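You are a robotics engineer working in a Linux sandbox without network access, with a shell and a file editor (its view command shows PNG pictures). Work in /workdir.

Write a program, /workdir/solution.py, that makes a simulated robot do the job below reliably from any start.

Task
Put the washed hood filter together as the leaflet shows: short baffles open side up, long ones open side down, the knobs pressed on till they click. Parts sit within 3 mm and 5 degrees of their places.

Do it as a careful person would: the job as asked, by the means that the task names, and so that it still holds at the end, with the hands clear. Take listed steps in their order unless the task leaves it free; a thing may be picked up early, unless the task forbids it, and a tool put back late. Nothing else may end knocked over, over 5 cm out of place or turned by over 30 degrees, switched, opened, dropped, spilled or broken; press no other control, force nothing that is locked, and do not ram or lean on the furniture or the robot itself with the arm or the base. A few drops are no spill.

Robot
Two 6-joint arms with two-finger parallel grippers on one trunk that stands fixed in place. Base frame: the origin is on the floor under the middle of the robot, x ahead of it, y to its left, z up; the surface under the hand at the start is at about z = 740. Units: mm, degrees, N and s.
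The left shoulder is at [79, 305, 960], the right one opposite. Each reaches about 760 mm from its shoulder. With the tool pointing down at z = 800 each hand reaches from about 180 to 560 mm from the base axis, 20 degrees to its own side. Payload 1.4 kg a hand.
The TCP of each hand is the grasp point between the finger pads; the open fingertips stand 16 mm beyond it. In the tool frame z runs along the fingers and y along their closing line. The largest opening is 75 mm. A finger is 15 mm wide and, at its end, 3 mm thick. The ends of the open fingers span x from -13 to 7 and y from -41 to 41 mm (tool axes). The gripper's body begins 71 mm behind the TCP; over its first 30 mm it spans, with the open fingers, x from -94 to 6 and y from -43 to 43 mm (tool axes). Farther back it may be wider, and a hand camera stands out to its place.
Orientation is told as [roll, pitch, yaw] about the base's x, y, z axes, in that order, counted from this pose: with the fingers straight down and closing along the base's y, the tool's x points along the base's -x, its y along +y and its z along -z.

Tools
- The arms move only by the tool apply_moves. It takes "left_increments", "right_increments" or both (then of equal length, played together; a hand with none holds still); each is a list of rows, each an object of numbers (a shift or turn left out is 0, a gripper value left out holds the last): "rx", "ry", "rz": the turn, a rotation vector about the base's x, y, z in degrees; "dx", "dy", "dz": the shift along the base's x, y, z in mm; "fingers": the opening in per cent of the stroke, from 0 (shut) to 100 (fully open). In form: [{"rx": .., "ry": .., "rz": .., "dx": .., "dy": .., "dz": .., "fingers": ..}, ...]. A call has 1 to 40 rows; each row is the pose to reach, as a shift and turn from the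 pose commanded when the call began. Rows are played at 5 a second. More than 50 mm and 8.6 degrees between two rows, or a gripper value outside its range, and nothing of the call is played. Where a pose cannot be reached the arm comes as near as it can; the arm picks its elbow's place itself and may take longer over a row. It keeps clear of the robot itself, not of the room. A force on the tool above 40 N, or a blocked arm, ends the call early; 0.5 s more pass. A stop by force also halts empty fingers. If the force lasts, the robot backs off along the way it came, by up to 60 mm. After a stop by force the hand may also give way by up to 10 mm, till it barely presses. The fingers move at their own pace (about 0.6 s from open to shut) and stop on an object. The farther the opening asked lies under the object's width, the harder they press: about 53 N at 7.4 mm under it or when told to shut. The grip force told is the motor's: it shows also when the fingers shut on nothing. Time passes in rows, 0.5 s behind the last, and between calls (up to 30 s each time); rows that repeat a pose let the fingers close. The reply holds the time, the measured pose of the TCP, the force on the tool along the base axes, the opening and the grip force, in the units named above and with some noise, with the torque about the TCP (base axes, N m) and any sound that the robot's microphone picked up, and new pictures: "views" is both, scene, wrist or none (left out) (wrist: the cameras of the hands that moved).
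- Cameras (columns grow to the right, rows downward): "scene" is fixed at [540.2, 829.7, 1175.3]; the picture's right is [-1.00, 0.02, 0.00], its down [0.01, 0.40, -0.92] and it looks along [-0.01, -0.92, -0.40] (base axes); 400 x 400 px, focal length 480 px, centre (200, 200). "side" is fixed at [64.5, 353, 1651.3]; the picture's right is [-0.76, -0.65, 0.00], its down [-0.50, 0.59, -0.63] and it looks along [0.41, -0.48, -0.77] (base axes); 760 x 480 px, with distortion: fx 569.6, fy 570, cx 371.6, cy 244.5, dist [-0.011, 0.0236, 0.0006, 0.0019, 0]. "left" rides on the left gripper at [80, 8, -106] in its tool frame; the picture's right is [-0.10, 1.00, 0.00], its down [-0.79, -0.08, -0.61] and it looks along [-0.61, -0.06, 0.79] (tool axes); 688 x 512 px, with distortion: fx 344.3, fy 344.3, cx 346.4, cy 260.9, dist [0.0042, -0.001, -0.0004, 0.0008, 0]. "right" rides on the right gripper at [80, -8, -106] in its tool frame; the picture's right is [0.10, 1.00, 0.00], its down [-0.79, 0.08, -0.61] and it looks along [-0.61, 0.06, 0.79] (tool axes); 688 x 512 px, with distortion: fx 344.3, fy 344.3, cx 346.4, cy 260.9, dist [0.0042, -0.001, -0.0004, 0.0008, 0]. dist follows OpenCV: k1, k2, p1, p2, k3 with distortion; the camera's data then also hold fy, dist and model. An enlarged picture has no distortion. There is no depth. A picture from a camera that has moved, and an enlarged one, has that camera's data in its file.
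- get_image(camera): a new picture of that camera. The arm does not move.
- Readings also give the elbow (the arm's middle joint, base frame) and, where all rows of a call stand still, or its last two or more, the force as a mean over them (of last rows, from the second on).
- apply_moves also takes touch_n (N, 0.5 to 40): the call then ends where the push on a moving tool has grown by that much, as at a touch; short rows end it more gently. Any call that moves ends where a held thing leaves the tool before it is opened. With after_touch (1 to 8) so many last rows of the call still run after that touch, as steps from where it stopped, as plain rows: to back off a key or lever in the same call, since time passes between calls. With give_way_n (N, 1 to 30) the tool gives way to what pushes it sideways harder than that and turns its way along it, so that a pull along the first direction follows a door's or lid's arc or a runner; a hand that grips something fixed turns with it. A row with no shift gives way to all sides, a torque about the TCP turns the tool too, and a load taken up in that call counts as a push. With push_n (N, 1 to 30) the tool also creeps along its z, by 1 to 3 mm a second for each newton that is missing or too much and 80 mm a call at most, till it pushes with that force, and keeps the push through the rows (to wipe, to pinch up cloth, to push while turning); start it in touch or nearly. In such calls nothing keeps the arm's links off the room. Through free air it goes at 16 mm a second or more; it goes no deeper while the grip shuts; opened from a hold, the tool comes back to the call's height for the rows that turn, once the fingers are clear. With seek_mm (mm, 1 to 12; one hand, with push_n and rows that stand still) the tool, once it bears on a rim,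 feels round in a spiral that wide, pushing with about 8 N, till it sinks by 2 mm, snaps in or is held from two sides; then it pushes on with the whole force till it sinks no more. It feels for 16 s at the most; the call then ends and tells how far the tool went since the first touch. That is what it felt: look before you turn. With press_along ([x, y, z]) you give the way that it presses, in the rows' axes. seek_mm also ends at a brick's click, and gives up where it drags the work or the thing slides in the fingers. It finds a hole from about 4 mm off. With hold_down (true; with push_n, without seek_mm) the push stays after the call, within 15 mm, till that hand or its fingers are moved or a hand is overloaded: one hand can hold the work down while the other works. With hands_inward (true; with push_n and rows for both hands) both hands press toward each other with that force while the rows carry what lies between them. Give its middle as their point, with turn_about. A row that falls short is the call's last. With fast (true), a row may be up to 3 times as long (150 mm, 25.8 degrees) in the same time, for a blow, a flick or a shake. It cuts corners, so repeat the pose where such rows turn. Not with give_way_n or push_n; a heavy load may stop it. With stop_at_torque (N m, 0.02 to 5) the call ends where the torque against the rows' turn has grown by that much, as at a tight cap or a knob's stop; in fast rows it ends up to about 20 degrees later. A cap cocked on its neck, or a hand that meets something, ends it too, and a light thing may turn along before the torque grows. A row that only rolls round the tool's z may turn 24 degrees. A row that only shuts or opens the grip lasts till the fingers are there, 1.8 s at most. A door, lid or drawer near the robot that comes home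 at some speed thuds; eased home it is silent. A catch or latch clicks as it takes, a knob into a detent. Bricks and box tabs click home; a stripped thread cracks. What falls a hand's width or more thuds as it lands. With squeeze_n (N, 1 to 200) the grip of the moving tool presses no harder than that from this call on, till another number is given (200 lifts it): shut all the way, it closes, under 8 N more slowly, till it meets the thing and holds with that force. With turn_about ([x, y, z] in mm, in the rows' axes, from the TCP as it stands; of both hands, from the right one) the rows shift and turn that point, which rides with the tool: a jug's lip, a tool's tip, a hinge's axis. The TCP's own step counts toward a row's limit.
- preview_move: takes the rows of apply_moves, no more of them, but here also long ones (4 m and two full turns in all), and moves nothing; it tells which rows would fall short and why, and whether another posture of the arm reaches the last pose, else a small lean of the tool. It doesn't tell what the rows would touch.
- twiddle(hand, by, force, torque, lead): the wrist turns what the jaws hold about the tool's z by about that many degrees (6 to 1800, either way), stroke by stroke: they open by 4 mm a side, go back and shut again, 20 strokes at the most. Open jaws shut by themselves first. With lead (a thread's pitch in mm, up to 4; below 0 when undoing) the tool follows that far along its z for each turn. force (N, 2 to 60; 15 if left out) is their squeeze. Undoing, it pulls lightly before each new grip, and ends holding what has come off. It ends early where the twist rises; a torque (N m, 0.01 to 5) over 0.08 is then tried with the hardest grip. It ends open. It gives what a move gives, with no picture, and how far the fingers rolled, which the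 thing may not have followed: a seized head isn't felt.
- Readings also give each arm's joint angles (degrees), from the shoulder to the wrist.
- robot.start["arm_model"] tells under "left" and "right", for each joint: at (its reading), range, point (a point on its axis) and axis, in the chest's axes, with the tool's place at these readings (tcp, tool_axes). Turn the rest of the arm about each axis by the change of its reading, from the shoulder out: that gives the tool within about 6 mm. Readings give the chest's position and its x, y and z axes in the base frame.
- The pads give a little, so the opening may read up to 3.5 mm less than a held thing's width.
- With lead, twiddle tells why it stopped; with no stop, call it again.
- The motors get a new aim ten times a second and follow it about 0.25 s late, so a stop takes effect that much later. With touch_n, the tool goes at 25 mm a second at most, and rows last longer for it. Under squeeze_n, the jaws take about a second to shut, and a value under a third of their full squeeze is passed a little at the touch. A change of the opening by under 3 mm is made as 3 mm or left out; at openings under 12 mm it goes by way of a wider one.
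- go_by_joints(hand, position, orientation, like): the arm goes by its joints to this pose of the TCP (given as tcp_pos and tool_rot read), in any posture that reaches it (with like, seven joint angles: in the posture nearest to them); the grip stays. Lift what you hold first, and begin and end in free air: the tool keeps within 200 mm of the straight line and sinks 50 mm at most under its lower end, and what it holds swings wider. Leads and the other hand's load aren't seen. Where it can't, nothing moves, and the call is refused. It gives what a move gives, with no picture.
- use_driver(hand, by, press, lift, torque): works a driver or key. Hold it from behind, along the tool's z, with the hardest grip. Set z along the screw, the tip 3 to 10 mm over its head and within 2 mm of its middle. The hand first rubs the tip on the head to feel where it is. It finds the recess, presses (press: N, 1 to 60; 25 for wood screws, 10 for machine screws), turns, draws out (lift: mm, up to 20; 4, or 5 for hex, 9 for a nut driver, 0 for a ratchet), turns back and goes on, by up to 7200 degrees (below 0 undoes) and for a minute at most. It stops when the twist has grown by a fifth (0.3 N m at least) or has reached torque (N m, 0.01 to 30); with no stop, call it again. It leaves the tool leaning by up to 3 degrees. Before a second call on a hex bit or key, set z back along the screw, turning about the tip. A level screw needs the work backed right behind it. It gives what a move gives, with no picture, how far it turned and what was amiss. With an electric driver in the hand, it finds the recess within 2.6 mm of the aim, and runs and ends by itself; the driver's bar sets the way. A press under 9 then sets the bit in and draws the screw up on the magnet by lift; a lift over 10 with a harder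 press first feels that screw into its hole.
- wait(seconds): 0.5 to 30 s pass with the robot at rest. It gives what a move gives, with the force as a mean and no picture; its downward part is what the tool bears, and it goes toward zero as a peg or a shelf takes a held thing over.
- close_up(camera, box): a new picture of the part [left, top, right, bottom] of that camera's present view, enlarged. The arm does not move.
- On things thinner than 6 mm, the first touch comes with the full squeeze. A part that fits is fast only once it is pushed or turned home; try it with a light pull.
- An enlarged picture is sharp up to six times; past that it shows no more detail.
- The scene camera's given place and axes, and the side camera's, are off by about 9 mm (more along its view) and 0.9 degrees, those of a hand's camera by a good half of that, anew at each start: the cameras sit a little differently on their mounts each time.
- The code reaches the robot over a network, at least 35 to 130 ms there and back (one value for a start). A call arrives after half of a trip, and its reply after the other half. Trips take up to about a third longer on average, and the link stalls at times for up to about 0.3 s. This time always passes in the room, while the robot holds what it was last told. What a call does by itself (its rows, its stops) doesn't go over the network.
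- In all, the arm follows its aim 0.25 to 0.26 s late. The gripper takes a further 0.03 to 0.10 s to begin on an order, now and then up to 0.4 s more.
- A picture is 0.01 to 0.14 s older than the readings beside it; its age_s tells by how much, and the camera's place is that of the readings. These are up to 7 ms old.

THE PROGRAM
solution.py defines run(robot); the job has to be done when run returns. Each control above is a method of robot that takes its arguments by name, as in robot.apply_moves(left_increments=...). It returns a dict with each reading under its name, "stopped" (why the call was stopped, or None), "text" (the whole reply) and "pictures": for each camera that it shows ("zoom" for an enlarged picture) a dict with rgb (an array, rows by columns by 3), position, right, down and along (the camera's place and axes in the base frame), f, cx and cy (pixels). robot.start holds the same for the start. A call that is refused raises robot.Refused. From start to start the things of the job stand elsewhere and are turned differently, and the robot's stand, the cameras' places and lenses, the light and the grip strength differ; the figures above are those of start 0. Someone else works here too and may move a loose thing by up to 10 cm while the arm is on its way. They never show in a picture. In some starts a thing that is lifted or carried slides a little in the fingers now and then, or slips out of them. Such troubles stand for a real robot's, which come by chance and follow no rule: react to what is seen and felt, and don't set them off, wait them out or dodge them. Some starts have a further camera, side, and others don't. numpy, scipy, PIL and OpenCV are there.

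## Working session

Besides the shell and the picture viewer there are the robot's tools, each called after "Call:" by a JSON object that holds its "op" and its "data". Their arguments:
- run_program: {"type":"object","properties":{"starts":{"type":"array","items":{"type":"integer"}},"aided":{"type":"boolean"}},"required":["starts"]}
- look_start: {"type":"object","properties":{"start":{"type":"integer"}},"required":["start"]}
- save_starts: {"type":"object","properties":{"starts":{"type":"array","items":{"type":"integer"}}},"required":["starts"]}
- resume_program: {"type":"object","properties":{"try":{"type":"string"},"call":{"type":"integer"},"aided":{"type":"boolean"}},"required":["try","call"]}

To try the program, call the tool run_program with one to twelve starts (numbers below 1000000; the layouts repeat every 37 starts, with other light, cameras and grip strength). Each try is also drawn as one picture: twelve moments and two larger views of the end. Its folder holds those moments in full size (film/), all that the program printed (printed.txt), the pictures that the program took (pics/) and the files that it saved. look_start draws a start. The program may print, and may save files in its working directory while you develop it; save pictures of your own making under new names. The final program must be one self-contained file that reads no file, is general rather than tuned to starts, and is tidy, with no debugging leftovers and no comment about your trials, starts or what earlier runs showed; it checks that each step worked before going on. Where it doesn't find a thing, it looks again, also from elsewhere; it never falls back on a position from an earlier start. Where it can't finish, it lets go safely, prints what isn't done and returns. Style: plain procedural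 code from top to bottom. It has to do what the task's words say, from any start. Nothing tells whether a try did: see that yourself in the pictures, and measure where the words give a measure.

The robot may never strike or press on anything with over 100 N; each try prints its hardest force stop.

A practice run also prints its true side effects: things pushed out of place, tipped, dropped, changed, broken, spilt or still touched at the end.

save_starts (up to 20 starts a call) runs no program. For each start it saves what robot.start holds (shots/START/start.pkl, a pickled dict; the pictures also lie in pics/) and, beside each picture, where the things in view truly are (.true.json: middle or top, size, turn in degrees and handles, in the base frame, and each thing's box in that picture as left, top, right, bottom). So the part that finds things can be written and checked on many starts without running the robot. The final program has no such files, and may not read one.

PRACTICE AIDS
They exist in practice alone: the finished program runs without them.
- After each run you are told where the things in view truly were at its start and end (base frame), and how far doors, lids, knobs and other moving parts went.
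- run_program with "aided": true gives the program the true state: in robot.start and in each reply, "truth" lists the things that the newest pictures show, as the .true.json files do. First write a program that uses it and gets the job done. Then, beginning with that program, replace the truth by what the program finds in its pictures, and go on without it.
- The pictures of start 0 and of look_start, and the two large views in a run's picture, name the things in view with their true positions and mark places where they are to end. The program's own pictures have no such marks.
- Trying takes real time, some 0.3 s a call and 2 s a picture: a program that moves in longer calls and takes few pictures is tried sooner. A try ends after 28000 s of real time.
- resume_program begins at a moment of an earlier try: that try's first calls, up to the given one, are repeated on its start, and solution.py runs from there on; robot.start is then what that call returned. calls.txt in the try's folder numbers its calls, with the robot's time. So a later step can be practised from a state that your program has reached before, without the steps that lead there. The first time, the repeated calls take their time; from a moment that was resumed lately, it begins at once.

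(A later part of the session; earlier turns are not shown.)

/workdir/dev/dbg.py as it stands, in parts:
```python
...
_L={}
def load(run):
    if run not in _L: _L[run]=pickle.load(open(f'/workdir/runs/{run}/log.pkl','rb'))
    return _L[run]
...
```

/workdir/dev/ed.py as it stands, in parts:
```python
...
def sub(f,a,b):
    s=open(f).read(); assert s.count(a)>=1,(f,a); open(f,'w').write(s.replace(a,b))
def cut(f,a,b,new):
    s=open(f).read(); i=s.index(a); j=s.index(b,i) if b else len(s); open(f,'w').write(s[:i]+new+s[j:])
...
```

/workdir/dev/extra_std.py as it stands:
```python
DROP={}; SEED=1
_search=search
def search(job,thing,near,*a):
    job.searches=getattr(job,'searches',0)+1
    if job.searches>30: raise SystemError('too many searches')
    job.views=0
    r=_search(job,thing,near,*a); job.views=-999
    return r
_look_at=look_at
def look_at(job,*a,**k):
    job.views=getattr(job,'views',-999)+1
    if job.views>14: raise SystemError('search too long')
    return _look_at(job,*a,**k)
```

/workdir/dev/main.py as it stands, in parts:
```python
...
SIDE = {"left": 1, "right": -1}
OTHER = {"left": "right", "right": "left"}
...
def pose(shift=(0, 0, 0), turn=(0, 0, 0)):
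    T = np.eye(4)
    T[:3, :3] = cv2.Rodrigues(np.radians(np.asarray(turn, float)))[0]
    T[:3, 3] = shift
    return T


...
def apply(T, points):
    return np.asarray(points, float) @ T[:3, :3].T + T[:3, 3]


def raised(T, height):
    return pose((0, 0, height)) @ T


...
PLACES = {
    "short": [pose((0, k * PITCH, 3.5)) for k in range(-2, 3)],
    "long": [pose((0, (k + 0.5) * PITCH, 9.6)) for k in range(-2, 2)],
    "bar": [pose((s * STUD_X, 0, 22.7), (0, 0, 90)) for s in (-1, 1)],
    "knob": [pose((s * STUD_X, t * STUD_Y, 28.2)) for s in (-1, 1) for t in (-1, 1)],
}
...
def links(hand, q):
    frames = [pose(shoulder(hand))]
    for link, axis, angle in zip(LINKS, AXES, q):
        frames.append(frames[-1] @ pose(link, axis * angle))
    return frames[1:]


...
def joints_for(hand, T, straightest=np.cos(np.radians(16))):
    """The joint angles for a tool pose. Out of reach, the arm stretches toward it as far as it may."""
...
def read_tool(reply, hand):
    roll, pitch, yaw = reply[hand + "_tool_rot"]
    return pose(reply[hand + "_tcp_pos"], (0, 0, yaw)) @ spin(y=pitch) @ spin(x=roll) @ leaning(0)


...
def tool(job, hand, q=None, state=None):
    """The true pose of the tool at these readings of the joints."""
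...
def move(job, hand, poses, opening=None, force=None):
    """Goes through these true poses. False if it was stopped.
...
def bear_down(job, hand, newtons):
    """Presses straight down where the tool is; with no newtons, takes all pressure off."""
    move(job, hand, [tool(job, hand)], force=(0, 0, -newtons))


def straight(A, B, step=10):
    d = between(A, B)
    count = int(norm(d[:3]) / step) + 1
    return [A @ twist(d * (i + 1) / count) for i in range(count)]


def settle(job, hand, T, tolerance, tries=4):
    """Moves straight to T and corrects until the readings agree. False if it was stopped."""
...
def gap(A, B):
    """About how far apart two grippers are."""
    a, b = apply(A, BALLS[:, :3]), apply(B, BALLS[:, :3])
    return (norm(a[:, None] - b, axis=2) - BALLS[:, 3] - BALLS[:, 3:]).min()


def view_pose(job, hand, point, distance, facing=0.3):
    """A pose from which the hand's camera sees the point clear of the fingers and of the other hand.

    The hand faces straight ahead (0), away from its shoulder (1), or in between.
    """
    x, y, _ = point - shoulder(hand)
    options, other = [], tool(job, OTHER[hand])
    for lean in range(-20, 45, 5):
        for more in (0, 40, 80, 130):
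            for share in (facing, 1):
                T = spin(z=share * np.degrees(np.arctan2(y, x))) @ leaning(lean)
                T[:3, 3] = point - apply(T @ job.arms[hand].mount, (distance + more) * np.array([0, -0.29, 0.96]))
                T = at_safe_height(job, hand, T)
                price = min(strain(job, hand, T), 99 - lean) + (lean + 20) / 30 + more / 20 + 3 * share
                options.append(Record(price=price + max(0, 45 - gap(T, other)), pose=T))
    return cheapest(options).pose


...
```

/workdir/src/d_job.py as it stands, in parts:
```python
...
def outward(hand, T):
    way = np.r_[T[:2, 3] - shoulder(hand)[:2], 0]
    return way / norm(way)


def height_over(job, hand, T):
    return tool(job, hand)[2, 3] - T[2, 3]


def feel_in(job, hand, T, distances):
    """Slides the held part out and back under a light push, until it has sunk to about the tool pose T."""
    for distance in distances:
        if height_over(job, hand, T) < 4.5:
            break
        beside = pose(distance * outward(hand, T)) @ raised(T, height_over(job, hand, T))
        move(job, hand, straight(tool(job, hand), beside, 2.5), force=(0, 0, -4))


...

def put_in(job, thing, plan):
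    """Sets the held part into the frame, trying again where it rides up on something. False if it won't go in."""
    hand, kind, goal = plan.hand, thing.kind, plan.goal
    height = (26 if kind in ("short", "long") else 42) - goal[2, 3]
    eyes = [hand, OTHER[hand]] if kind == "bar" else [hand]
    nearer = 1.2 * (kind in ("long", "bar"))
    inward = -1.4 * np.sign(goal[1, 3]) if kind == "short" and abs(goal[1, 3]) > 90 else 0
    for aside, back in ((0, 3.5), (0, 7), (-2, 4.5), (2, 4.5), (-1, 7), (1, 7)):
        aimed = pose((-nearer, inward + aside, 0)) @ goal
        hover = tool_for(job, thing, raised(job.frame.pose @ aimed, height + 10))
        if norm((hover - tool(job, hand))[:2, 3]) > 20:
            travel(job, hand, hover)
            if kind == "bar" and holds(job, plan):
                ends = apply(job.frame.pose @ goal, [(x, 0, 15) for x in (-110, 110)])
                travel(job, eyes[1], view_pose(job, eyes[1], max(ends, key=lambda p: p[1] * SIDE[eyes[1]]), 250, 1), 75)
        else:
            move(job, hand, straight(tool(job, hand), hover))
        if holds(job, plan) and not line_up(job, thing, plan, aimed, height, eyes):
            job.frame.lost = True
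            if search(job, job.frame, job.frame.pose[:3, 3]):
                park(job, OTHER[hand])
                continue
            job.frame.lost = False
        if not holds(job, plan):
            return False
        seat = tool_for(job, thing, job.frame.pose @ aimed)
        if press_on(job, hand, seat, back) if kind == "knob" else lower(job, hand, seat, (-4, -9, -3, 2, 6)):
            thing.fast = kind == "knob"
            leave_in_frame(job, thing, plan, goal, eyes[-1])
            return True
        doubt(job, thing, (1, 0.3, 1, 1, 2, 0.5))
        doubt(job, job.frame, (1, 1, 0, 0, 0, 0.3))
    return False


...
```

```bash
cd /workdir; cat dev/q7.py; cat dev/kn.py; grep -c "pressed" runs/01[579]_*/trace.txt | head -40; grep -h "pressed False" runs/01[579]_*/trace.txt
```

```text
# knob line-ups: believed against true offset from the stud
from dbg import *
import sys,glob,dbg
for f in sorted(sum([glob.glob(f'../runs/{p}*/log.pkl') for p in sys.argv[1:]],[])):
  run=f.split('/')[2]; L=load(run); lined={int(l[:4]) for l in open(f'../runs/{run}/trace.txt') if 'lined' in l}
  for u in L['tracks']:
    if u['kind']=='knob' and u['held'] and u['call'] in lined:
        tr=L['calls'][u['call']][2]['truth']; F=[t for t in tr if t['name']=='filter frame']
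        K=[t for t in tr if t['name']=='black snap knob' and t['centre'][2]>790]
        if not F or not K: continue
        F=F[0]; FT=m.pose((*F['centre'][:2],744),(0,0,F['yaw']+90))
        if abs(m.heading(m.inv(FT)@u['frame']))>90: FT=FT@m.spin(z=180)
        true=m.apply(m.inv(FT),K[0]['centre']); bel=m.apply(m.inv(u['frame'])@u['world'],(0,0,10))
        w=u['world'][:2,3]-m.shoulder(u['hand'])[:2]; w/=m.norm(w); e=(FT[:3,:3]@(true-bel)); fs=[v['score'] for v in L['tracks'] if v['call']==u['call'] and v['kind']=='frame'][0]
        print(run[4:],u['call'],u['hand'][0],bel[:2].round(),'rad %.1f tan %.1f z %.1f'%(e[:2]@w,e[:2]@(-w[1],w[0]),e[2]),'f %.2f'%fs)
  dbg._L.clear()
import glob,re,sys,numpy as np
np.set_printoptions(precision=1,suppress=True)
V=lambda s:np.array([float(x) for x in s.split()])
rows=[]
for f in sorted(sum([glob.glob(f'../runs/{p}*/trace.txt') for p in sys.argv[1:]],[])):
    F=[]; 
    for l in open(f):
        if ' pick ' in l: hand=l.split()[2]; F=[]; lean=re.search(r'z=\[(.*?)\]',l); tr=0
        k=re.search(r'force \[(.*?)\] at \[(.*?)\] off \[(.*?)\]',l)
        if k: F.append((V(k[1]),V(k[2])))
        if 'lined' in l: F=[]
        k=re.search(r'pressed (\w+) \[(.*?)\]',l)
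        if k and F:
            T=F[-1][1]-V(k[2]); w=T[:2]-(60,300 if hand=='left' else -300); r=np.linalg.norm(w); w/=r; B=np.array([w,(-w[1],w[0])])
            feel=[p-T for f_,p in F if f_[2]==-4]; tr+=1
            last=feel[-1] if feel else F[0][1]-T
            rows.append((f.split('/')[2],hand,k[1],tr,len(feel),r,B@last[:2],last[2],np.degrees(np.arccos(-V(lean[1])[2]/10)),np.degrees(np.arctan2(w[1],w[0]))))
ok=[r for r in rows if r[2]=='True']
print(len(ok),len(rows)-len(ok),'steps',np.bincount([r[4] for r in ok]))
for h in('left','right'):
    a=np.array([r[6] for r in ok if r[1]==h]); print(h,len(a),a.mean(0),a.std(0))
for r in rows:
    if r[2]!='True' or r[3]>1 or r[4]>4: print(*r[:5],round(r[5]),r[6],round(r[7],1),round(r[8]),round(r[9]))
runs/015_start0/trace.txt:4
runs/015_start1/trace.txt:5
runs/015_start11/trace.txt:5
runs/015_start14/trace.txt:2
runs/015_start18/trace.txt:6
runs/015_start5/trace.txt:4
runs/015_start7/trace.txt:4
runs/015_start9/trace.txt:0
runs/017_start10/trace.txt:0
runs/017_start12/trace.txt:1
runs/017_start14/trace.txt:0
runs/017_start19/trace.txt:1
runs/017_start2/trace.txt:0
runs/017_start3/trace.txt:4
runs/017_start4/trace.txt:0
runs/017_start6/trace.txt:0
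runs/019_start10/trace.txt:4
runs/019_start12/trace.txt:4
runs/019_start13/trace.txt:5
runs/019_start15/trace.txt:4
runs/019_start16/trace.txt:4
runs/019_start17/trace.txt:4
runs/019_start2/trace.txt:5
runs/019_start4/trace.txt:8
 486    pressed False [-3.4  0.7 11.7] F=[2.2, 0.7, -0.9]
 436    pressed False [-2.7  0.4  9.2] F=[-1.0, 0.0, -0.4]
 544    pressed False [ 0.2 -1.2  2.6] F=[0.1, -0.2, -3.7]
 606    pressed False [-2.2  0.2 10.5] F=[-1.7, -1.9, -0.4]
 436    pressed False [-2.6  0.4 10.1] F=[2.0, -0.1, -1.0]
 439    pressed False [-0.6 -2.2 11.3] F=[-1.1, 0.2, -2.3]
 485    pressed False [ 1.1 -0.2 12.2] F=[7.5, 8.5, -1.4]
 506    pressed False [ 1.2  2.4 13.4] F=[-5.0, -3.7, -2.7]
 524    pressed False [ 1.5  1.2 11.4] F=[4.0, 3.6, 0.0]
 542    pressed False [ 0.5  2.6 11.5] F=[5.6, 5.3, -1.7]
```

```bash
cd /workdir/dev; python kn.py 015 017 019; grep -h "lowered False" ../runs/01[579]_*/trace.txt | wc -l; grep -h "lowered True" ../runs/01[579]_*/trace.txt | wc -l; cat cn.py; grep -nE "force|pressed|lined|pick |put_in" ../runs/019_start4/trace.txt | awk '$2>=470 && $2<=565' | cut -c1-130 | tail -70 | head -24
```

```text
64 10 steps [ 0  5 27 17 11  3  1]
left 26 [-0.2 -0.3] [1.9 0.9]
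right 38 [-0.2  0.2] [1.8 0.8]
015_start1 right False 1 6 480 [-4.3  1.1] 10.5 20 14
015_start1 right True 2 4 480 [ 1.2 -0.3] 3.2 20 13
015_start11 left False 1 6 471 [-4.6  0.1] 5.8 44 -17
015_start11 left True 2 2 471 [-3.4 -1.3] 1.1 44 -17
015_start18 left False 1 3 455 [ 1.3 -1.2] 4.4 44 -8
015_start18 left True 2 3 458 [1.  0.2] 2.4 44 -9
015_start18 right False 1 6 478 [-2.9  0.1] 9.6 20 35
015_start18 right True 2 5 478 [-0.7  0.8] 2.8 20 35
019_start10 right True 1 5 452 [-0.6 -1. ] 3.2 20 28
019_start13 right False 1 9 421 [-3.1  0.6] 8.5 20 23
019_start13 right True 2 5 422 [-0.3  1.4] 1.9 20 23
019_start2 right False 1 9 454 [-1.9 -0.4] 9.8 20 34
019_start2 right True 2 4 455 [0.5 2.1] 1.9 20 34
019_start4 right False 1 9 548 [ 0.9 -0.4] 9.8 30 48
019_start4 right False 2 9 548 [1.8 1.8] 9.7 30 48
019_start4 right False 3 9 548 [1.1 0.2] 10.1 30 48
019_start4 right False 4 9 550 [1.9 0.5] 9.9 30 48
019_start4 right True 5 6 549 [-5.   1.9] 3.6 30 48
65
280
import pickle,sys,re
for c in sys.argv[1:]:
    run,n=c.rsplit('_',1); t=pickle.load(open(f'cases/{c}.pkl','rb'))['job'].reply['t']
    print(c,t,[l.strip()[:60] for l in open(f'../runs/{run}/calls.txt') if re.search(rf'\b{t:.1f}\b',l[:40])][:2])
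555: 473    lined True [-1.1  0.3  1.9  0.   0.2 -0. ] sd [0.7 0.2 0.4 0.5 0.4 0.1]
557: 476     force [ 0  0 -4] at [425.7 102.2 799.5] off [-0.4 -0.9 -1.4] F=[0.1, 1.3, 5.3]
558: 477     force [ 0  0 -4] at [426.4 104.  799.4] off [-2.7 -2.4 -0.1] F=[-6.4, -5.7, 4.3]
559: 478     force [ 0  0 -4] at [428.6 106.1 799.2] off [-3.2 -3.3 -0.1] F=[-5.3, -5.2, 5.0]
560: 479     force [ 0  0 -4] at [430.3 108.9 799.2] off [-3.5 -2.8 -0.1] F=[-4.4, -4.9, 5.7]
561: 480     force [ 0  0 -4] at [430.3 107.1 800. ] off [4.6 4.4 0.8] F=[1.9, 2.9, 3.2]
562: 481     force [ 0  0 -4] at [427.7 105.2 800.2] off [5.3 6.2 0.2] F=[5.3, 4.5, 2.2]
563: 482     force [ 0  0 -4] at [428.1 105.6 799.3] off [ 2.1  2.5 -0.9] F=[-4.2, -3.4, 3.7]
564: 483     force [ 0  0 -4] at [428.3 106.  799.3] off [-0.8 -0.5 -0. ] F=[-3.2, -3.2, 4.8]
565: 484     force [ 0  0 -4] at [429.3 106.2 799.3] off [-2.5 -3.2 -0. ] F=[-8.7, -8.9, 6.0]
566: 485     force [0 0 0] at [429.5 105.6 801.7] off [ 0.2 -0.7  2.5] F=[7.5, 8.5, -1.4]
567: 485    pressed False [ 1.1 -0.2 12.2] F=[7.5, 8.5, -1.4]
576: 493    lined True [-0.2 -0.2 -0.1  0.2  0.1  0. ] sd [0.7 0.2 0.4 0.4 0.4 0.1]
578: 497     force [ 0  0 -4] at [424.6 102.9 799.5] off [-1.5 -0.5 -1.7] F=[-6.2, -5.9, 5.6]
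579: 498     force [ 0  0 -4] at [425.8 104.4 799.5] off [-3.3 -2.4  0. ] F=[-2.0, -3.6, 5.4]
580: 499     force [ 0  0 -4] at [429.5 106.3 800. ] off [-2.2 -3.5  0.5] F=[2.0, 3.3, 4.1]
581: 500     force [ 0  0 -4] at [429.9 109.6 799.2] off [-3.8 -2.4 -0.8] F=[-3.5, -2.4, 4.8]
582: 501     force [ 0  0 -4] at [430.7 107.4 800.2] off [5.  4.3 0.9] F=[2.4, 4.1, 3.4]
583: 502     force [ 0  0 -4] at [429.7 105.5 800.6] off [7.4 6.1 0.5] F=[6.2, 7.6, 0.3]
584: 503     force [ 0  0 -4] at [428.5 106.8 799.6] off [ 2.4  3.4 -1. ] F=[-4.4, -4.5, 2.7]
585: 504     force [ 0  0 -4] at [429.9 106.3 799.4] off [ 0.9 -0.5 -0.2] F=[-6.5, -7.4, 3.4]
586: 505     force [ 0  0 -4] at [428.3 108.5 799.2] off [-3.4 -1.2 -0.2] F=[-7.8, -8.8, 5.0]
587: 506     force [0 0 0] at [429.6 108.4 802.9] off [ 1.3 -0.1  3.7] F=[-5.0, -3.7, -2.7]
588: 506    pressed False [ 1.2  2.4 13.4] F=[-5.0, -3.7, -2.7]
```

```bash
cd /workdir/runs; grep -c "lowered False" 01[579]_*/trace.txt | grep -v ":0"; grep -h "lowered False" 019_*/trace.txt | head -20
```

```text
015_start0/trace.txt:3
015_start1/trace.txt:3
015_start11/trace.txt:4
015_start14/trace.txt:3
015_start18/trace.txt:10
015_start5/trace.txt:12
015_start7/trace.txt:2
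015_start9/trace.txt:7
017_start14/trace.txt:7
017_start19/trace.txt:1
017_start2/trace.txt:3
019_start10/trace.txt:2
019_start15/trace.txt:2
019_start16/trace.txt:1
019_start17/trace.txt:1
019_start4/trace.txt:4
 100    lowered False [ 1.4 -0.4 10.6] F=[8.9, -4.2, -2.2]
 157    lowered False [-2.7 -1.  11.5] F=[9.1, -2.9, -1.4]
 238    lowered False [ 5.5 -3.1  9.7] F=[-4.5, 3.1, -0.6]
 256    lowered False [ 3.9 -1.1 11.2] F=[0.9, 0.3, -1.6]
 290    lowered False [ 2.  -0.3 17.2] F=[-8.1, -5.1, -1.8]
  98    lowered False [12.5 -1.8 15.6] F=[-1.0, 0.9, -1.6]
  77    lowered False [-1.9 -1.5 11.2] F=[-2.2, -1.7, -1.4]
 195    lowered False [-2.9  1.3 13.6] F=[0.0, 0.4, 0.2]
 366    lowered False [ 6.9 -3.6  8.5] F=[3.9, -6.5, -1.8]
 384    lowered False [-11.1   5.1  19.6] F=[1.5, -1.0, -3.9]
```

```bash
cd /workdir/runs; awk '$1>=226 && $1<=275' 019_start15/trace.txt | grep -vE "#[0-9]+" | cut -c1-140; echo; awk '$1>=355 && $1<=400' 019_start4/trace.txt | grep -vE "#[0-9]+"| cut -c1-140
```

```text
 229     settle n=2 [-0.2 -0.9 -0.4]
 231    lined True [ 0.1  0.2  1.7 -0.3 -0.2 -0.4] sd [0.4 0.2 0.6 0.2 0.2 0.1]
 233     force [ 0  0 -4] at [606.  109.7 817.8] off [ 8.  -1.4 -1.6] F=[9.6, -4.8, 0.7]
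 234     force [ 0  0 -4] at [600.3 110.9 813.3] off [ 7.  -1.8 -4.5] F=[3.7, -0.8, -1.2]
 235     force [ 0  0 -4] at [602.2 110.5 812.2] off [ 3.2 -0.2 -1.1] F=[-2.3, 1.2, 4.0]
 236     force [ 0  0 -4] at [604.3 108.6 812.2] off [ 0.5 -0.5  0.1] F=[-5.0, 2.5, 2.6]
 237     force [ 0  0 -4] at [606.8 107.5 811.7] off [-0.7 -0.3 -0.6] F=[-4.0, 2.3, 3.2]
 238     force [0 0 0] at [607.4 106.6 813.9] off [ 0.5 -0.8  2.2] F=[-4.5, 3.1, -0.6]
 238    lowered False [ 5.5 -3.1  9.7] F=[-4.5, 3.1, -0.6]
 243     settle n=2 [-1.1 -0.6 -2.3]
 247     settle n=2 [-0.7  0.5 -0.2]
 249    lined True [-0.2 -0.4 -0.6  0.2  0.1  0.1] sd [0.3 0.1 0.4 0.2 0.2 0.1]
 251     force [ 0  0 -4] at [604.2 109.3 819.9] off [ 6.3 -3.1  0.1] F=[3.5, -2.1, 2.1]
 252     force [ 0  0 -4] at [600.  110.  817.9] off [ 6.8 -4.1 -2. ] F=[1.8, -1.3, -0.3]
 253     force [ 0  0 -4] at [601.9 110.7 815.3] off [ 3.  -1.3 -2.6] F=[-9.3, 3.8, 2.1]
 254     force [ 0  0 -4] at [603.8 109.6 812.2] off [ 0.2 -0.8 -3.1] F=[-6.2, 3.2, 2.4]
 255     force [ 0  0 -4] at [604.8 109.  812.1] off [-2.6 -0.1 -0.1] F=[-7.8, 3.4, 4.2]
 256     force [0 0 0] at [605.6 109.9 815.3] off [0.8 0.9 3.3] F=[0.9, 0.3, -1.6]
 256    lowered False [ 3.9 -1.1 11.2] F=[0.9, 0.3, -1.6]
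 261     settle n=2 [-1.1 -0.7 -1.1]
 265     settle n=2 [-0.5  0.2 -1.2]
 267    lined True [ 0.1 -0.7 -0.1  0.1  0.1 -0.1] sd [0.3 0.1 0.4 0.2 0.2 0.1]
 269     force [ 0  0 -4] at [598.3 108.8 812.7] off [ 0.8 -1.3 -5.5] F=[3.7, -1.3, 0.1]
 270     force [ 0  0 -4] at [597.8 109.9 808.1] off [ 5.1 -1.8 -4.6] F=[8.8, -3.3, -2.0]
 271     force [0 0 0] at [600.2 112.  812.2] off [2.3 2.1 4.1] F=[6.5, -4.0, -3.2]
 271    lowered True [-1.1  3.3  8.6] F=[6.5, -4.0, -3.2]
 275   put [ 88.7   0.5  23.5   2.6  -2.6 -89.9] lost=False holder=frame
 275 FILL bar [-88.7   0.   22.7] t=407
 275  pick left bar10 at [335.7 111.8 744.1] up=1.00 g=[-1.2  0.  40.4] z=[ 1.7 -0.  -9.8] price 0.4

 357     settle n=2 [-0.2  0.6 -0.5]
 359    lined True [-1.   0.4  2.4  0.1 -0.1  0.1] sd [0.3 0.2 0.4 0.2 0.2 0.1]
 361     force [ 0  0 -4] at [429.2 -23.3 813.6] off [ 5.2 -1.5 -4. ] F=[3.3, -2.1, 0.5]
 362     force [ 0  0 -4] at [426.6 -22.1 813.2] off [ 6.4 -3.6 -0.5] F=[2.6, -3.8, 1.4]
 363     force [ 0  0 -4] at [427.7 -22.1 812.4] off [ 3.   0.4 -0.8] F=[-2.8, 3.6, 2.4]
 364     force [ 0  0 -4] at [430.2 -27.5 812.4] off [ 1.7 -1.7 -0. ] F=[-4.7, 6.8, 3.7]
 365     force [ 0  0 -4] at [432.1 -28.3 809.7] off [ 0.6  0.2 -2.7] F=[-6.2, 7.7, 3.2]
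 366     force [0 0 0] at [433.9 -28.  812. ] off [1.8 0.3 2.3] F=[3.9, -6.5, -1.8]
 366    lowered False [ 6.9 -3.6  8.5] F=[3.9, -6.5, -1.8]
 371     settle n=2 [-1.9  0.3 -0.1]
 375     settle n=2 [-0.5 -0.8  1.2]
 377    lined True [ 0.7 -0.3  3.3 -0.1 -0.1 -0. ] sd [0.3 0.1 0.3 0.2 0.2 0.1]
 378    TEXT left hand out of reach, approached as far as the arm can: row 2 (row 2: the arm would meet the other arm; short by 3.0 mm and 0
 379     force [ 0  0 -4] at [418.6 -21.9 823.8] off [-5.2  0.3  2.2] F=[1.4, -3.0, -1.0]
 380     force [ 0  0 -4] at [412.  -14.2 822.5] off [-8.1  4.7 -1.3] F=[1.6, -2.3, -1.8]
 381     force [ 0  0 -4] at [413.1 -16.6 818.4] off [-11.5   6.2  -4. ] F=[1.0, -0.4, 0.6]
 382     force [ 0  0 -4] at [416.8 -18.8 813.6] off [-11.5   7.4  -4.8] F=[-1.7, 1.1, 0.4]
 383     force [ 0  0 -4] at [417.5 -20.5 812.9] off [-13.8   8.3  -0.7] F=[-2.0, 1.2, 2.0]
 384     force [0 0 0] at [415.7 -19.7 823.9] off [-1.8  0.8 11.1] F=[1.5, -1.0, -3.9]
 384    lowered False [-11.1   5.1  19.6] F=[1.5, -1.0, -3.9]
 385     TRIM left [-0.1  1.6  0.4 -1.8  0.3 -0.1]
 388     TRIM left [-0.1  1.8  1.1 -1.8  0.2 -0.3]
 389     TRIM left [-0.   1.8  0.7 -1.8  0.2 -0.2]
 389     settle n=2 [-1.1  2.4  0.1]
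 392     TRIM left [-0.1  1.8  0.7 -1.8  0.1 -0.3]
 393     TRIM left [-0.1  1.8  0.3 -1.8  0.2 -0.3]
 393     settle n=2 [-0.7  2.2  0.9]
 396     TRIM left [-0.2  1.8  0.6 -1.8  0.3 -0.3]
 397     TRIM left [-0.1  1.7  0.9 -1.8  0.  -0.2]
 397     settle n=2 [-1.7  1.5 -0.5]
 400     TRIM left [-0.   1.7  1.  -1.8 -0.1 -0.2]
```

```bash
cd /workdir/runs; grep -h "TEXT" 01[579]_*/trace.txt | grep -v "heard: snap" | sed -E 's/^ *[0-9]+ +//; s/[0-9.]+/N/g' | cut -c1-130 | sort | uniq -c | sort -rn | head -20; grep -c "meet the other" 01[579]_*/trace.txt | grep -v ":0"; awk '$1>=340 && $1<=356 || $1>=400 && $1<=420' 019_start4/trace.txt | grep -vE "#[0-9]+"| cut -c1-240
```

```text
     28 TEXT left hand out of reach, approached as far as the arm can: row N (row N: the arm would meet the robot's body; short by N mm an
      2 TEXT right hand out of reach, approached as far as the arm can: row N (row N: the arm would meet the robot's body; short by N mm a
      2 TEXT right hand out of reach, approached as far as the arm can: row N (row N: the arm would meet the other arm; short by N mm and 
      1 TEXT left hand out of reach, approached as far as the arm can: row N (row N: the arm would meet the other arm; short by N mm and N
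019_start13/trace.txt:2
019_start4/trace.txt:1
 340   put [ 89.5  -0.3  23.5   2.4  -2.3 -89.9] lost=False holder=frame
 340 FILL bar [-88.7   0.   22.7] t=651
 340  pick left bar11 at [338.7 -45.6 744.1] up=1.00 g=[-1.2 -3.2 39.6] z=[ 1.7  4.6 -8.7] price 0.7
 343     settle n=1 [-0.2  0.9 -0.3]
 346     settle n=2 [-0.3 -0.7  0.7]
 347   picked True w=5.0
 347  put_in bar11 to [-88.7  -0.   22.7]
 353     settle n=2 [ 1.5 -1.   0.8]
 400     TRIM left [-0.   1.7  1.  -1.8 -0.1 -0.2]
 401     TRIM left [-0.1  1.8  1.  -1.8 -0.1 -0. ]
 401     settle n=2 [-1.3  0.3  0.1]
 404     TRIM left [-0.1  1.8  0.9 -1.8  0.1 -0. ]
 405     TRIM left [ 0.   1.8  0.8 -1.8  0.  -0.2]
 405     settle n=2 [-0.6  1.1  0.7]
 407    lined True [-0.8 -0.8  0.7 -0.   0.1  0.1] sd [0.3 0.1 0.3 0.1 0.2 0.1]
 408     TRIM left [-0.   1.8  0.7 -1.8 -0.1 -0.1]
 409     force [ 0  0 -4] at [425.9 -27.1 820.5] off [ 2.  -3.6  0.2] F=[4.4, -5.0, -1.0]
 410     force [ 0  0 -4] at [423.7 -26.3 817.2] off [ 3.6 -6.1 -3.3] F=[4.0, -3.3, -0.8]
 411     force [ 0  0 -4] at [425.4 -25.8 808.7] off [ 0.7 -1.6 -8.4] F=[0.5, 0.7, -0.7]
 412     force [ 0  0 -4] at [425.6 -27.3 806. ] off [-2.8  0.2 -2.7] F=[-2.0, 3.6, 3.5]
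 413     force [0 0 0] at [427.8 -25.9 807.7] off [2.2 1.4 1.6] F=[-1.8, 0.7, -1.9]
 413    lowered True [0.9 0.3 3.8] F=[-1.8, 0.7, -1.9]
 415     TRIM left [-0.3  1.8  0.7 -1.8 -0.1 -0.3]
 417   put [-87.2  -0.2  22.6   2.5  -2.9 -90.2] lost=False holder=frame
 418     TRIM left [-0.3  1.8  1.2 -1.8 -0.2 -0.5]
 419 REVIEW bar True [-0.3  0.1 -0.1] [ 0.1 -0.4 -0.7]
 419 FILL knob [ 88.7 132.2  28.2] t=734
 419  pick right knob14 at [ 357.2 -442.2  744. ] up=1.00 g=[-2.3  0.6 20.6] z=[ 3.3 -0.9 -9.4] price 3.1
```

```bash
cd /workdir/dev; cat q6.py; cat dbg.py | head -40; cat pv.py
```

```text
from dbg import *
import sys
run=sys.argv[1]; L=load(run)
for n in map(int,sys.argv[2:]):
    name,kw,r=L['calls'][n]
    if name=='get_image': print(n,'truth',[(t['centre'],t['yaw'],t['tilt']) for t in r.get('truth',[]) if t['tilt']>10])
    else:
        h='right' if 'right_increments' in kw else 'left'; T=m.read_tool(r,h); print(n,h,T[:3,3].round(),'z',T[:3,2].round(2),'x',T[:3,0].round(2),'w',r[h+'_width'],m.links(h,m.joints_for(h,T))[3][:3,3].round())
import main as m, numpy as np, cv2, pickle, time
np.set_printoptions(precision=2,suppress=True,linewidth=170)
def draw(shot,items,scale=1,gamma=1):
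    im=np.uint8(255*np.clip(shot.rgb[:,:,::-1]/255,0,1)**gamma); im=cv2.resize(im,None,fx=scale,fy=scale,interpolation=cv2.INTER_CUBIC)
    for form,T,scr,col in items:
        i=m.visible(shot,form,T,scr); u=m.pixels(shot,m.apply(T,form.points[i]))
        for q in (u+.5)*scale-.5: cv2.circle(im,(int(q[0]*16),int(q[1]*16)),9,col,-1,cv2.LINE_AA,4)
    return im
def grid(ims,n,name='/workdir/dev/m.png'):
    ims=list(ims)
    while len(ims)%n: ims.append(ims[0]*0)
    cv2.imwrite(name,np.vstack([np.hstack(ims[i:i+n]) for i in range(0,len(ims),n)]))
_L={}
def load(run):
    if run not in _L: _L[run]=pickle.load(open(f'/workdir/runs/{run}/log.pkl','rb'))
    return _L[run]
def picture(L,n):
    p=dict(list(L['calls'][n][2]['pictures'].values())[0]); p['rgb']=cv2.imdecode(p['rgb'],1); return p
def show(run,ids,crop=None,scale=1,n=2,gamma=.8,both=True,flip=True):
    ims=[]
    for i in ids:
        r,i=i if isinstance(i,tuple) else (run,i)
        L=load(r); t=L['tracks'][i]; shot=m.shot_of(picture(L,t['call'])); items=[]
        for u in L['tracks']:
            if u['call']==t['call'] and (u is t or both and u['ok']): items.append((m.SHAPES[u['kind']],u['T'],u['scr'],(0,255,0) if u is t else (255,255,0)))
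        im=draw(shot,items,scale,gamma)
        if crop: im=im[int(crop[1]*scale):int(crop[3]*scale),int(crop[0]*scale):int(crop[2]*scale)]
        if flip: im=im[::-1,::-1].copy()
        cv2.putText(im,f"#{i} {t['score']:.2f}",(5,18),0,.6,(0,255,255),2); ims.append(im)
    grid(ims,n)
def plot(x,y,title='',c=None,xl=None,yl=None,size=(240,200),line=False):
    x=np.array(x,float);y=np.array(y,float); W,H=size; im=np.full((H,W,3),255,np.uint8)
    xl=xl or (x.min()-1e-6,x.max()+1e-6); yl=yl or (y.min()-1e-6,y.max()+1e-6)
    X=lambda v:int((v-xl[0])/(xl[1]-xl[0])*(W-10)+5); Y=lambda v:int(H-5-(v-yl[0])/(yl[1]-yl[0])*(H-10))
    cv2.line(im,(X(0),0),(X(0),H),(200,200,200)); cv2.line(im,(0,Y(0)),(W,Y(0)),(200,200,200)); cv2.rectangle(im,(0,0),(W-1,H-1),(0,0,0))
    c=np.zeros(len(x)) if c is None else (np.array(c)-np.min(c))/(np.ptp(c)+1e-9)
    for a,b,k in zip(x,y,c): cv2.circle(im,(X(a),Y(b)),2,(int(255*(1-k)),0,int(255*k)),-1)
    cv2.putText(im,title,(3,12),0,.4,(0,100,0),1); return im
def refit(run,ids,crop=None,scale=1,n=2,form=None):
    ims=[];L=load(run)
from dbg import *
import sys
run=sys.argv[1]; L=load(run); ims=[]
P=photos(run)
for n in map(int,sys.argv[2:]):
    n=min(P,key=lambda p:abs(p-n)); shot=m.shot_of(picture(L,n))
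    im=draw(shot,[(m.SHAPES[u['kind']],u['T'],u['scr'],(0,255,0) if u['ok'] else (0,0,255)) for u in L['tracks'] if u['call']==n and u['score']>0],1,.85)[::-1,::-1].copy()
    cv2.putText(im,f"{run} {n}",(5,18),0,.6,(0,255,255),2); ims.append(im)
grid(ims,2)
```

```bash
cd /workdir/dev; grep -h -B3 -A2 "meet the other" ../runs/019_start13/trace.txt | cut -c1-260; cat > q8.py <<'X'
# gaps between the hands at given calls
from dbg import *
import sys
def both(r): return [m.read_tool(r,h) for h in m.HANDS]
for a in sys.argv[1:]:
    run,n=a.split(':'); L=load(run); r=L['calls'][int(n)][2]; A,B=both(r)
    print(a,'gap %.0f'%m.gap(A,B))
    for h,T in zip(m.HANDS,(A,B)): print('  ',h,T[:3,3].round(),'z',T[:3,2].round(2),'x',T[:3,0].round(2),'elbow',r[h+'_elbow'],'wrist',m.links(h,m.joints_for(h,T))[3][:3,3].round())
X
python q8.py 019_start4:359 019_start4:377 019_start4:378 019_start4:407; grep -l "meet the robot's body" ../runs/01[579]_*/trace.txt
```

```text
 254      #172 l frame0 ok 0.71 [ 0.9  0.2 -0.6  0.1  0.2  0. ]
 254      #173 r bar11* ok 0.61 [-0.4 -0.1  2.1 -1.2 -0.8  1.1]
 254      #174 l bar11* ok 0.60 [-0.5  1.5 -2.1 -0.2  0.3  0.3]
 255    TEXT right hand out of reach, approached as far as the arm can: row 1 (row 1: the arm would meet the other arm; short by 4.0 mm and 1.0 degrees)
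 256     settle n=2 [-0.2  1.   0.5]
 258      #176 l frame0 ok 0.71 [-0.1  0.1  0.   0.1  0.3 -0.1]
--
 258      #178 l bar11* ok 0.58 [-0.4  0.1 -0.2  0.5 -0.2  0.7]
 258    lined True [ 0.9  0.2  0.3 -0.   0.1  0.4] sd [0.4 0.3 0.5 0.2 0.4 0.2]
 259    lowered True [ 0.  -0.8  2. ] F=[-2.0, -1.5, 1.3]
 261    TEXT right hand out of reach, approached as far as the arm can: row 4 (row 4: the arm would meet the other arm; short by 18.0 mm and 0.0 degrees)
 262      #179 l frame0 ok 0.72 [ 0.3 -0.  -0.1  0.   0.3 -0.1]
 262      #180 l bar11 ok 0.65 [-1.3 -1.8 -1.  -5.3 -0.  -0. ]
../runs/017_start2/trace.txt
../runs/019_start10/trace.txtTraceback (most recent call last):
  File "/workdir/dev/q8.py", line 6, in <module>
    run,n=a.split(':'); L=load(run); r=L['calls'][int(n)][2]; A,B=both(r)
                                                                  ~~~~^^^
  File "/workdir/dev/q8.py", line 4, in both
    def both(r): return [m.read_tool(r,h) for h in m.HANDS]
                         ~~~~~~~~~~~^^^^^
  File "/workdir/dev/main.py", line 271, in read_tool
    roll, pitch, yaw = reply[hand + "_tool_rot"]
                       ~~~~~^^^^^^^^^^^^^^^^^^^^
KeyError: 'left_tool_rot'
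```

```bash
cd /workdir/dev; sed -i "s/r=L\['calls'\]\[int(n)\]\[2\]/r=[c[2] for c in L['calls'][:int(n)+1] if 'left_tool_rot' in c[2]][-1]/" q8.py; python q8.py 019_start4:359 019_start4:377 019_start4:378 019_start4:407 019_start13:254 019_start13:255 019_start13:261; python - <<'X'
from dbg import *
import glob,re
for f in sorted(glob.glob('../runs/019*/trace.txt')):
    run=f.split('/')[2]; L=load(run); out=[]
    ls=open(f).read().splitlines(); bar=False
    for l in ls:
        if 'put_in' in l: bar='bar' in l
        if 'lined' in l and bar:
            n=int(l[:4]); r=[c[2] for c in L['calls'][:n+1] if 'left_tool_rot' in c[2]][-1]
            out.append((n,round(m.gap(*[m.read_tool(r,h) for h in m.HANDS]))))
    print(run,out); import dbg; dbg._L.clear()
X
```

```text
019_start4:359 gap 22
   left [426. -51. 841.] z [ 0.51 -0.23 -0.83] x [ 0.08  0.97 -0.22] elbow [175.0, 151.9, 1164.1] wrist [ 313.  -26. 1051.]
   right [ 314. -203.  935.] z [ 0.41  0.19 -0.89] x [-0.83 -0.33 -0.45] elbow [17.8, -314.9, 1216.0] wrist [ 251. -232. 1169.]
019_start4:377 gap 21
   left [424. -53. 843.] z [ 0.53 -0.27 -0.8 ] x [ 0.11  0.96 -0.25] elbow [170.1, 157.3, 1170.0] wrist [ 305.  -17. 1049.]
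   right [ 314. -203.  935.] z [ 0.41  0.19 -0.89] x [-0.83 -0.33 -0.45] elbow [17.8, -314.9, 1216.0] wrist [ 251. -232. 1169.]
019_start4:378 gap 22
   left [424. -54. 838.] z [ 0.54 -0.28 -0.8 ] x [ 0.11  0.96 -0.26] elbow [171.1, 156.1, 1169.0] wrist [ 304.  -17. 1042.]
   right [ 314. -203.  935.] z [ 0.41  0.19 -0.89] x [-0.83 -0.33 -0.45] elbow [17.8, -314.9, 1216.0] wrist [ 251. -232. 1169.]
019_start4:407 gap 22
   left [424. -52. 840.] z [ 0.54 -0.26 -0.8 ] x [ 0.1   0.96 -0.24] elbow [171.0, 156.2, 1168.9] wrist [ 304.  -18. 1045.]
   right [ 314. -203.  935.] z [ 0.41  0.19 -0.89] x [-0.83 -0.33 -0.45] elbow [17.8, -314.9, 1216.0] wrist [ 251. -232. 1169.]
019_start13:254 gap 30
   left [482. 173. 944.] z [ 0.35 -0.11 -0.93] x [-0.87  0.32 -0.37] elbow [195.0, 259.2, 1194.0] wrist [ 436.  185. 1183.]
   right [603.  19. 830.] z [ 0.64  0.24 -0.73] x [ 0.24 -0.96 -0.12] elbow [257.1, -151.8, 1095.0] wrist [ 447.   -9. 1012.]
019_start13:255 gap 29
   left [482. 173. 944.] z [ 0.35 -0.11 -0.93] x [-0.87  0.32 -0.37] elbow [195.0, 259.2, 1194.0] wrist [ 436.  185. 1183.]
   right [607.  22. 830.] z [ 0.64  0.24 -0.73] x [ 0.22 -0.97 -0.12] elbow [259.0, -150.1, 1090.1] wrist [ 450.   -6. 1011.]
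019_start13:261 gap 25
   left [482. 173. 944.] z [ 0.35 -0.11 -0.93] x [-0.87  0.32 -0.37] elbow [195.0, 259.2, 1194.0] wrist [ 436.  185. 1183.]
   right [602.  20. 838.] z [ 0.67  0.24 -0.7 ] x [ 0.21 -0.97 -0.13] elbow [253.0, -153.0, 1101.9] wrist [ 440.   -9. 1013.]
019_start10 [(320, 37), (342, 37)]
019_start12 [(260, 29), (279, 41)]
019_start13 [(258, 28), (279, 28), (312, 234)]
019_start15 [(231, 19), (249, 24), (267, 14), (289, 29)]
019_start16 [(261, 22), (283, 35), (296, 35)]
019_start17 [(265, 35), (289, 44)]
019_start2 [(287, 16), (307, 30)]
019_start4 [(333, 17), (359, 22), (377, 21), (407, 22)]
```

```bash
cd /workdir/dev; cat > q9.py <<'X'
from dbg import *
import glob,re,dbg
for f in sorted(glob.glob('../runs/019*/trace.txt'))+sorted(glob.glob('../runs/015*/trace.txt'))[:5]:
    run=f.split('/')[2]; L=load(run); out=[]; job=L['job']
    ls=open(f).read().splitlines(); bar=False
    for l in ls:
        if ' pick ' in l: hand=l.split()[2]
        if 'put_in' in l: bar='bar' in l; sx=-1 if '-88.7' in l else 1
        if 'lined' in l and bar:
            bar=False
            n=int(l[:4]); job.reply=[c[2] for c in L['calls'][:n+1] if 'left_tool_rot' in c[2]][-1]
            F=[t for t in L['tracks'] if t['call']<=n][-1]['frame']; eye=m.OTHER[hand]; res=[]
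            for e in (110,150,180):
                ends=m.apply(F@m.PLACES['bar'][sx>0],[(x,0,15) for x in(-e,e)]); p=max(ends,key=lambda p:p[1]*m.SIDE[eye])
                T=m.view_pose(job,eye,p,250,1); cam=T@job.arms[eye].mount
                stud=max(m.apply(F@m.PLACES['bar'][sx>0],[(x,0,15) for x in(-132,132)]),key=lambda p:p[1]*m.SIDE[eye])
                res.append((round(m.gap(T,m.tool(job,hand))),round(m.norm(cam[:3,3]-stud))))
            print(run,n,res)
    dbg._L.clear()
X
python q9.py
```

```text
019_start10 320 [(50, 283), (48, 257), (70, 266)]
019_start10 342 [(48, 323), (48, 259), (45, 268)]
019_start12 260 [(49, 322), (52, 298), (51, 270)]
019_start12 279 [(52, 280), (48, 260), (47, 270)]
019_start13 258 [(54, 324), (47, 297), (45, 266)]
019_start13 279 [(44, 281), (48, 259), (49, 268)]
019_start13 312 [(48, 281), (45, 258), (47, 267)]
019_start15 231 [(51, 323), (46, 298), (52, 270)]
019_start15 289 [(52, 280), (48, 259), (48, 270)]
019_start16 261 [(47, 283), (55, 257), (82, 268)]
019_start16 283 [(46, 239), (51, 259), (45, 266)]
019_start17 265 [(44, 281), (50, 259), (63, 272)]
019_start17 289 [(44, 238), (49, 259), (57, 272)]
019_start2 287 [(46, 322), (47, 298), (46, 270)]
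019_start2 307 [(51, 280), (46, 260), (47, 270)]
019_start4 333 [(46, 326), (50, 295), (56, 262)]
019_start4 359 [(48, 324), (45, 296), (46, 266)]
015_start0 333 [(53, 324), (49, 297), (53, 267)]
015_start0 378 [(48, 323), (47, 259), (45, 267)]
015_start1 346 [(43, 324), (45, 297), (46, 267)]
015_start1 367 [(46, 323), (45, 258), (45, 268)]
015_start11 358 [(45, 376), (54, 335), (53, 303)]
015_start11 383 [(45, 324), (52, 297), (48, 266)]
015_start14 413 [(47, 324), (51, 297), (53, 268)]
015_start14 440 [(44, 281), (48, 259), (48, 269)]
015_start18 417 [(56, 320), (49, 261), (60, 274)]
015_start18 470 [(52, 277), (52, 262), (50, 273)]
```

```bash
cd /workdir; cp dev/extra_std.py dev/extra.py; dev/e.sh <<'X'
from ed import *
sub(C,"max(0, 45 - gap(T, other))","max(0, 65 - gap(T, other))")
sub(D,"for x in (-110, 110)]","for x in (-160, 160)]")
cut(D,"def feel_in(","def put_in(",'''def slide(job, hand, T, out, aside=0):
    """Pushes lightly down toward a spot beside the tool pose T: out is away from the shoulder, aside across that."""
    way = outward(hand, T)
    beside = pose(out * way + aside * np.cross((0, 0, 1), way)) @ raised(T, height_over(job, hand, T))
    move(job, hand, straight(tool(job, hand), beside, 2.5), force=(0, 0, -4))


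def lower(job, hand, T, slides=()):
    """Lowers the tool to T, sliding in and out where something bars the way. False if it stays too high."""
    move(job, hand, straight(tool(job, hand), T, 5))
    if height_over(job, hand, T) < 2:
        return True
    if height_over(job, hand, T) < 9:
        bear_down(job, hand, 3)
    for out in slides:
        if height_over(job, hand, T) > 4.5:
            slide(job, hand, T, out)
    down = height_over(job, hand, T) < 4.5
    bear_down(job, hand, 0)
    return down


def press_on(job, hand, T, aside):
    """Slides the held knob out over its stud and back till it sinks, then presses ever harder till it clicks.

    Friction holds the soft arm back, so the command leads on till the readings show the way covered.
    """
    way, out, gone = outward(hand, T), -3.5, -3.5
    settle(job, hand, pose(out * way) @ raised(T, 11), 1, 3)
    job.heard = ""
    for sign, end in ((1, 4.5), (-1, -6.5)):
        while height_over(job, hand, T) > 4.5 and sign * (end - gone) > 0 and abs(out - gone) < 17 and abs(out) < 24:
            slide(job, hand, T, out, sign * aside)
            out, gone = out + 4.3 * sign, (tool(job, hand) - T)[:3, 3] @ way
        out = gone - 7
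    for newtons in range(8, 30, 4):
        off = (tool(job, hand) - T)[:3, 3]
        if "snap" in job.heard or norm(off[:2]) > 12 or not -12 < off[2] < 4.5:
            break
        bear_down(job, hand, newtons)
    bear_down(job, hand, 0)
    return "snap" in job.heard


''')
sub(D,'''    for aside, back in ((0, 3.5), (0, 7), (-2, 4.5), (2, 4.5), (-1, 7), (1, 7)):
        aimed = pose((-nearer, inward + aside, 0)) @ goal''','''    for aside in (0, 1, -2, 0, -1, 2):
        aimed = pose((-nearer, inward + aside * (kind != "knob"), 0)) @ goal''')
sub(D,"press_on(job, hand, seat, back)","press_on(job, hand, seat, 1.8 * aside)")
X
grep -n "def put_in" -A14 src/d_job.py | head -20; cat dev/ed.py; python dev/cn.py 2>/dev/null; grep -nE " (1[0-9]|2[0-9]) " runs/022_start19/calls.txt | head -3; sed -n 1,3p runs/019_start4/calls.txt | cut -c1-200
```

```text
204:def put_in(job, thing, plan):
205-    """Sets the held part into the frame, trying again where it rides up on something. False if it won't go in."""
206-    hand, kind, goal = plan.hand, thing.kind, plan.goal
207-    height = (26 if kind in ("short", "long") else 42) - goal[2, 3]
208-    eyes = [hand, OTHER[hand]] if kind == "bar" else [hand]
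209-    nearer = 1.2 * (kind in ("long", "bar"))
210-    inward = -1.4 * np.sign(goal[1, 3]) if kind == "short" and abs(goal[1, 3]) > 90 else 0
211-    for aside in (0, 1, -2, 0, -1, 2):
212-        aimed = pose((-nearer, inward + aside * (kind != "knob"), 0)) @ goal
213-        hover = tool_for(job, thing, raised(job.frame.pose @ aimed, height + 10))
214-        if norm((hover - tool(job, hand))[:2, 3]) > 20:
215-            travel(job, hand, hover)
216-            if kind == "bar" and holds(job, plan):
217-                ends = apply(job.frame.pose @ goal, [(x, 0, 15) for x in (-160, 160)])
218-                travel(job, eyes[1], view_pose(job, eyes[1], max(ends, key=lambda p: p[1] * SIDE[eyes[1]]), 250, 1), 75)
A,B,C,D=['/workdir/src/'+x for x in('a_geometry.py','b_vision.py','c_motion.py','d_job.py')]
W='/workdir/dev/wrap.py'
def sub(f,a,b):
    s=open(f).read(); assert s.count(a)>=1,(f,a); open(f,'w').write(s.replace(a,b))
def cut(f,a,b,new):
    s=open(f).read(); i=s.index(a); j=s.index(b,i) if b else len(s); open(f,'w').write(s[:i]+new+s[j:])
F='/workdir/src/b_w_find.py'
1 4.7 s apply_moves
2 4.8 s get_image
3 11.9 s apply_moves
```

```bash
cd /workdir; cp dev/main.py solution.py
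```

```text
(no output)
```

Call:
{"op": "run_program", "data": {"starts": [3,8]}}

```text
start 3: the program ran to its end; ended at 660 s after 400 calls; force stops 0; side effects: none; picture: runs/023_start3/film.png
truly, at the start (base frame, mm): filter frame middle [562.0, 50.0, 763.0], turned -90.0 degrees; short baffle middle [363.0, 388.0, 750.0], turned 3.0 degrees; short baffle middle [426.0, 394.0, 750.0], turned 1.0 degrees; short baffle middle [489.0, 391.0, 750.0], turned 3.0 degrees; short baffle middle [552.0, 397.0, 750.0], turned 1.0 degrees; short baffle middle [615.0, 395.0, 750.0], turned 3.0 degrees; long baffle middle [446.0, -302.0, 750.0], turned -14.0 degrees; long baffle middle [508.0, -313.0, 750.0], turned -12.0 degrees; long baffle middle [569.0, -331.0, 750.0], turned -14.0 degrees; long baffle middle [631.0, -342.0, 750.0], turned -12.0 degrees; clamp bar middle [357.0, 83.0, 762.0], turned -90.0 degrees; clamp bar middle [405.0, 83.0, 762.0], turned -90.0 degrees; black snap knob middle [404.0, -206.0, 754.0], turned -103.0 degrees; black snap knob middle [392.0, -259.0, 754.0], turned -103.0 degrees; black snap knob middle [379.0, -311.0, 754.0], turned -103.0 degrees; black snap knob middle [367.0, -364.0, 754.0], turned -103.0 degrees
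truly, at the end (base frame, mm): filter frame middle [562.0, 50.0, 763.0], turned -90.0 degrees; short baffle middle [562.0, -54.0, 754.0], turned -90.0 degrees; short baffle middle [562.0, -2.0, 754.0], turned -90.0 degrees; short baffle middle [562.0, 50.0, 754.0], turned -90.0 degrees; short baffle middle [562.0, 102.0, 754.0], turned -90.0 degrees; short baffle middle [562.0, 154.0, 754.0], turned -90.0 degrees; long baffle middle [562.0, 129.0, 760.0], turned -90.0 degrees; long baffle middle [562.0, 76.0, 760.0], turned -90.0 degrees; long baffle middle [562.0, 24.0, 760.0], turned -90.0 degrees; long baffle middle [562.0, -27.0, 760.0], turned -90.0 degrees; clamp bar middle [651.0, 51.0, 785.0], turned -90.0 degrees; clamp bar middle [475.0, 50.0, 785.0], turned -90.0 degrees; black snap knob middle [474.0, -82.0, 784.0], turned -90.0 degrees; black snap knob middle [651.0, -82.0, 784.0], turned -135.0 degrees; black snap knob middle [474.0, 182.0, 784.0], turned -120.0 degrees; black snap knob middle [651.0, 182.0, 784.0], turned -29.0 degrees
The filter is assembled.

start 8: the program ran to its end; ended at 868 s after 559 calls; force stops 0; side effects: none; picture: runs/023_start8/film.png
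truly, at the start (base frame, mm): filter frame middle [570.0, 47.0, 763.0], turned -89.0 degrees; short baffle middle [362.0, 387.0, 750.0], turned -3.0 degrees; short baffle middle [425.0, 387.0, 750.0], turned -5.0 degrees; short baffle middle [487.0, 379.0, 750.0], turned -3.0 degrees; short baffle middle [550.0, 379.0, 750.0], turned -5.0 degrees; short baffle middle [613.0, 371.0, 750.0], turned -3.0 degrees; long baffle middle [435.0, -305.0, 750.0], turned -7.0 degrees; long baffle middle [498.0, -308.0, 750.0], turned -5.0 degrees; long baffle middle [560.0, -319.0, 750.0], turned -7.0 degrees; long baffle middle [623.0, -322.0, 750.0], turned -5.0 degrees; clamp bar middle [357.0, 33.0, 762.0], turned -90.0 degrees; clamp bar middle [405.0, 33.0, 762.0], turned -90.0 degrees; black snap knob middle [381.0, -216.0, 754.0], turned -96.0 degrees; black snap knob middle [375.0, -270.0, 754.0], turned -96.0 degrees; black snap knob middle [369.0, -323.0, 754.0], turned -96.0 degrees; black snap knob middle [363.0, -377.0, 754.0], turned -96.0 degrees
truly, at the end (base frame, mm): filter frame middle [570.0, 47.0, 763.0], turned -89.0 degrees; short baffle middle [571.0, -57.0, 754.0], turned -90.0 degrees; short baffle middle [571.0, -6.0, 754.0], turned -89.0 degrees; short baffle middle [571.0, 47.0, 754.0], turned -89.0 degrees; short baffle middle [570.0, 98.0, 754.0], turned -89.0 degrees; short baffle middle [568.0, 151.0, 754.0], turned -89.0 degrees; long baffle middle [568.0, 125.0, 760.0], turned -89.0 degrees; long baffle middle [569.0, 73.0, 760.0], turned -89.0 degrees; long baffle middle [571.0, 21.0, 760.0], turned -89.0 degrees; long baffle middle [571.0, -31.0, 760.0], turned -89.0 degrees; clamp bar middle [658.0, 49.0, 785.0], turned -89.0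 degrees; clamp bar middle [481.0, 45.0, 785.0], turned -89.0 degrees; black snap knob middle [483.0, -86.0, 784.0], turned -80.0 degrees; black snap knob middle [660.0, -84.0, 784.0], turned -20.0 degrees; black snap knob middle [480.0, 178.0, 784.0], turned 11.0 degrees; black snap knob middle [657.0, 180.0, 784.0], turned -4.0 degrees
The filter is assembled.
```

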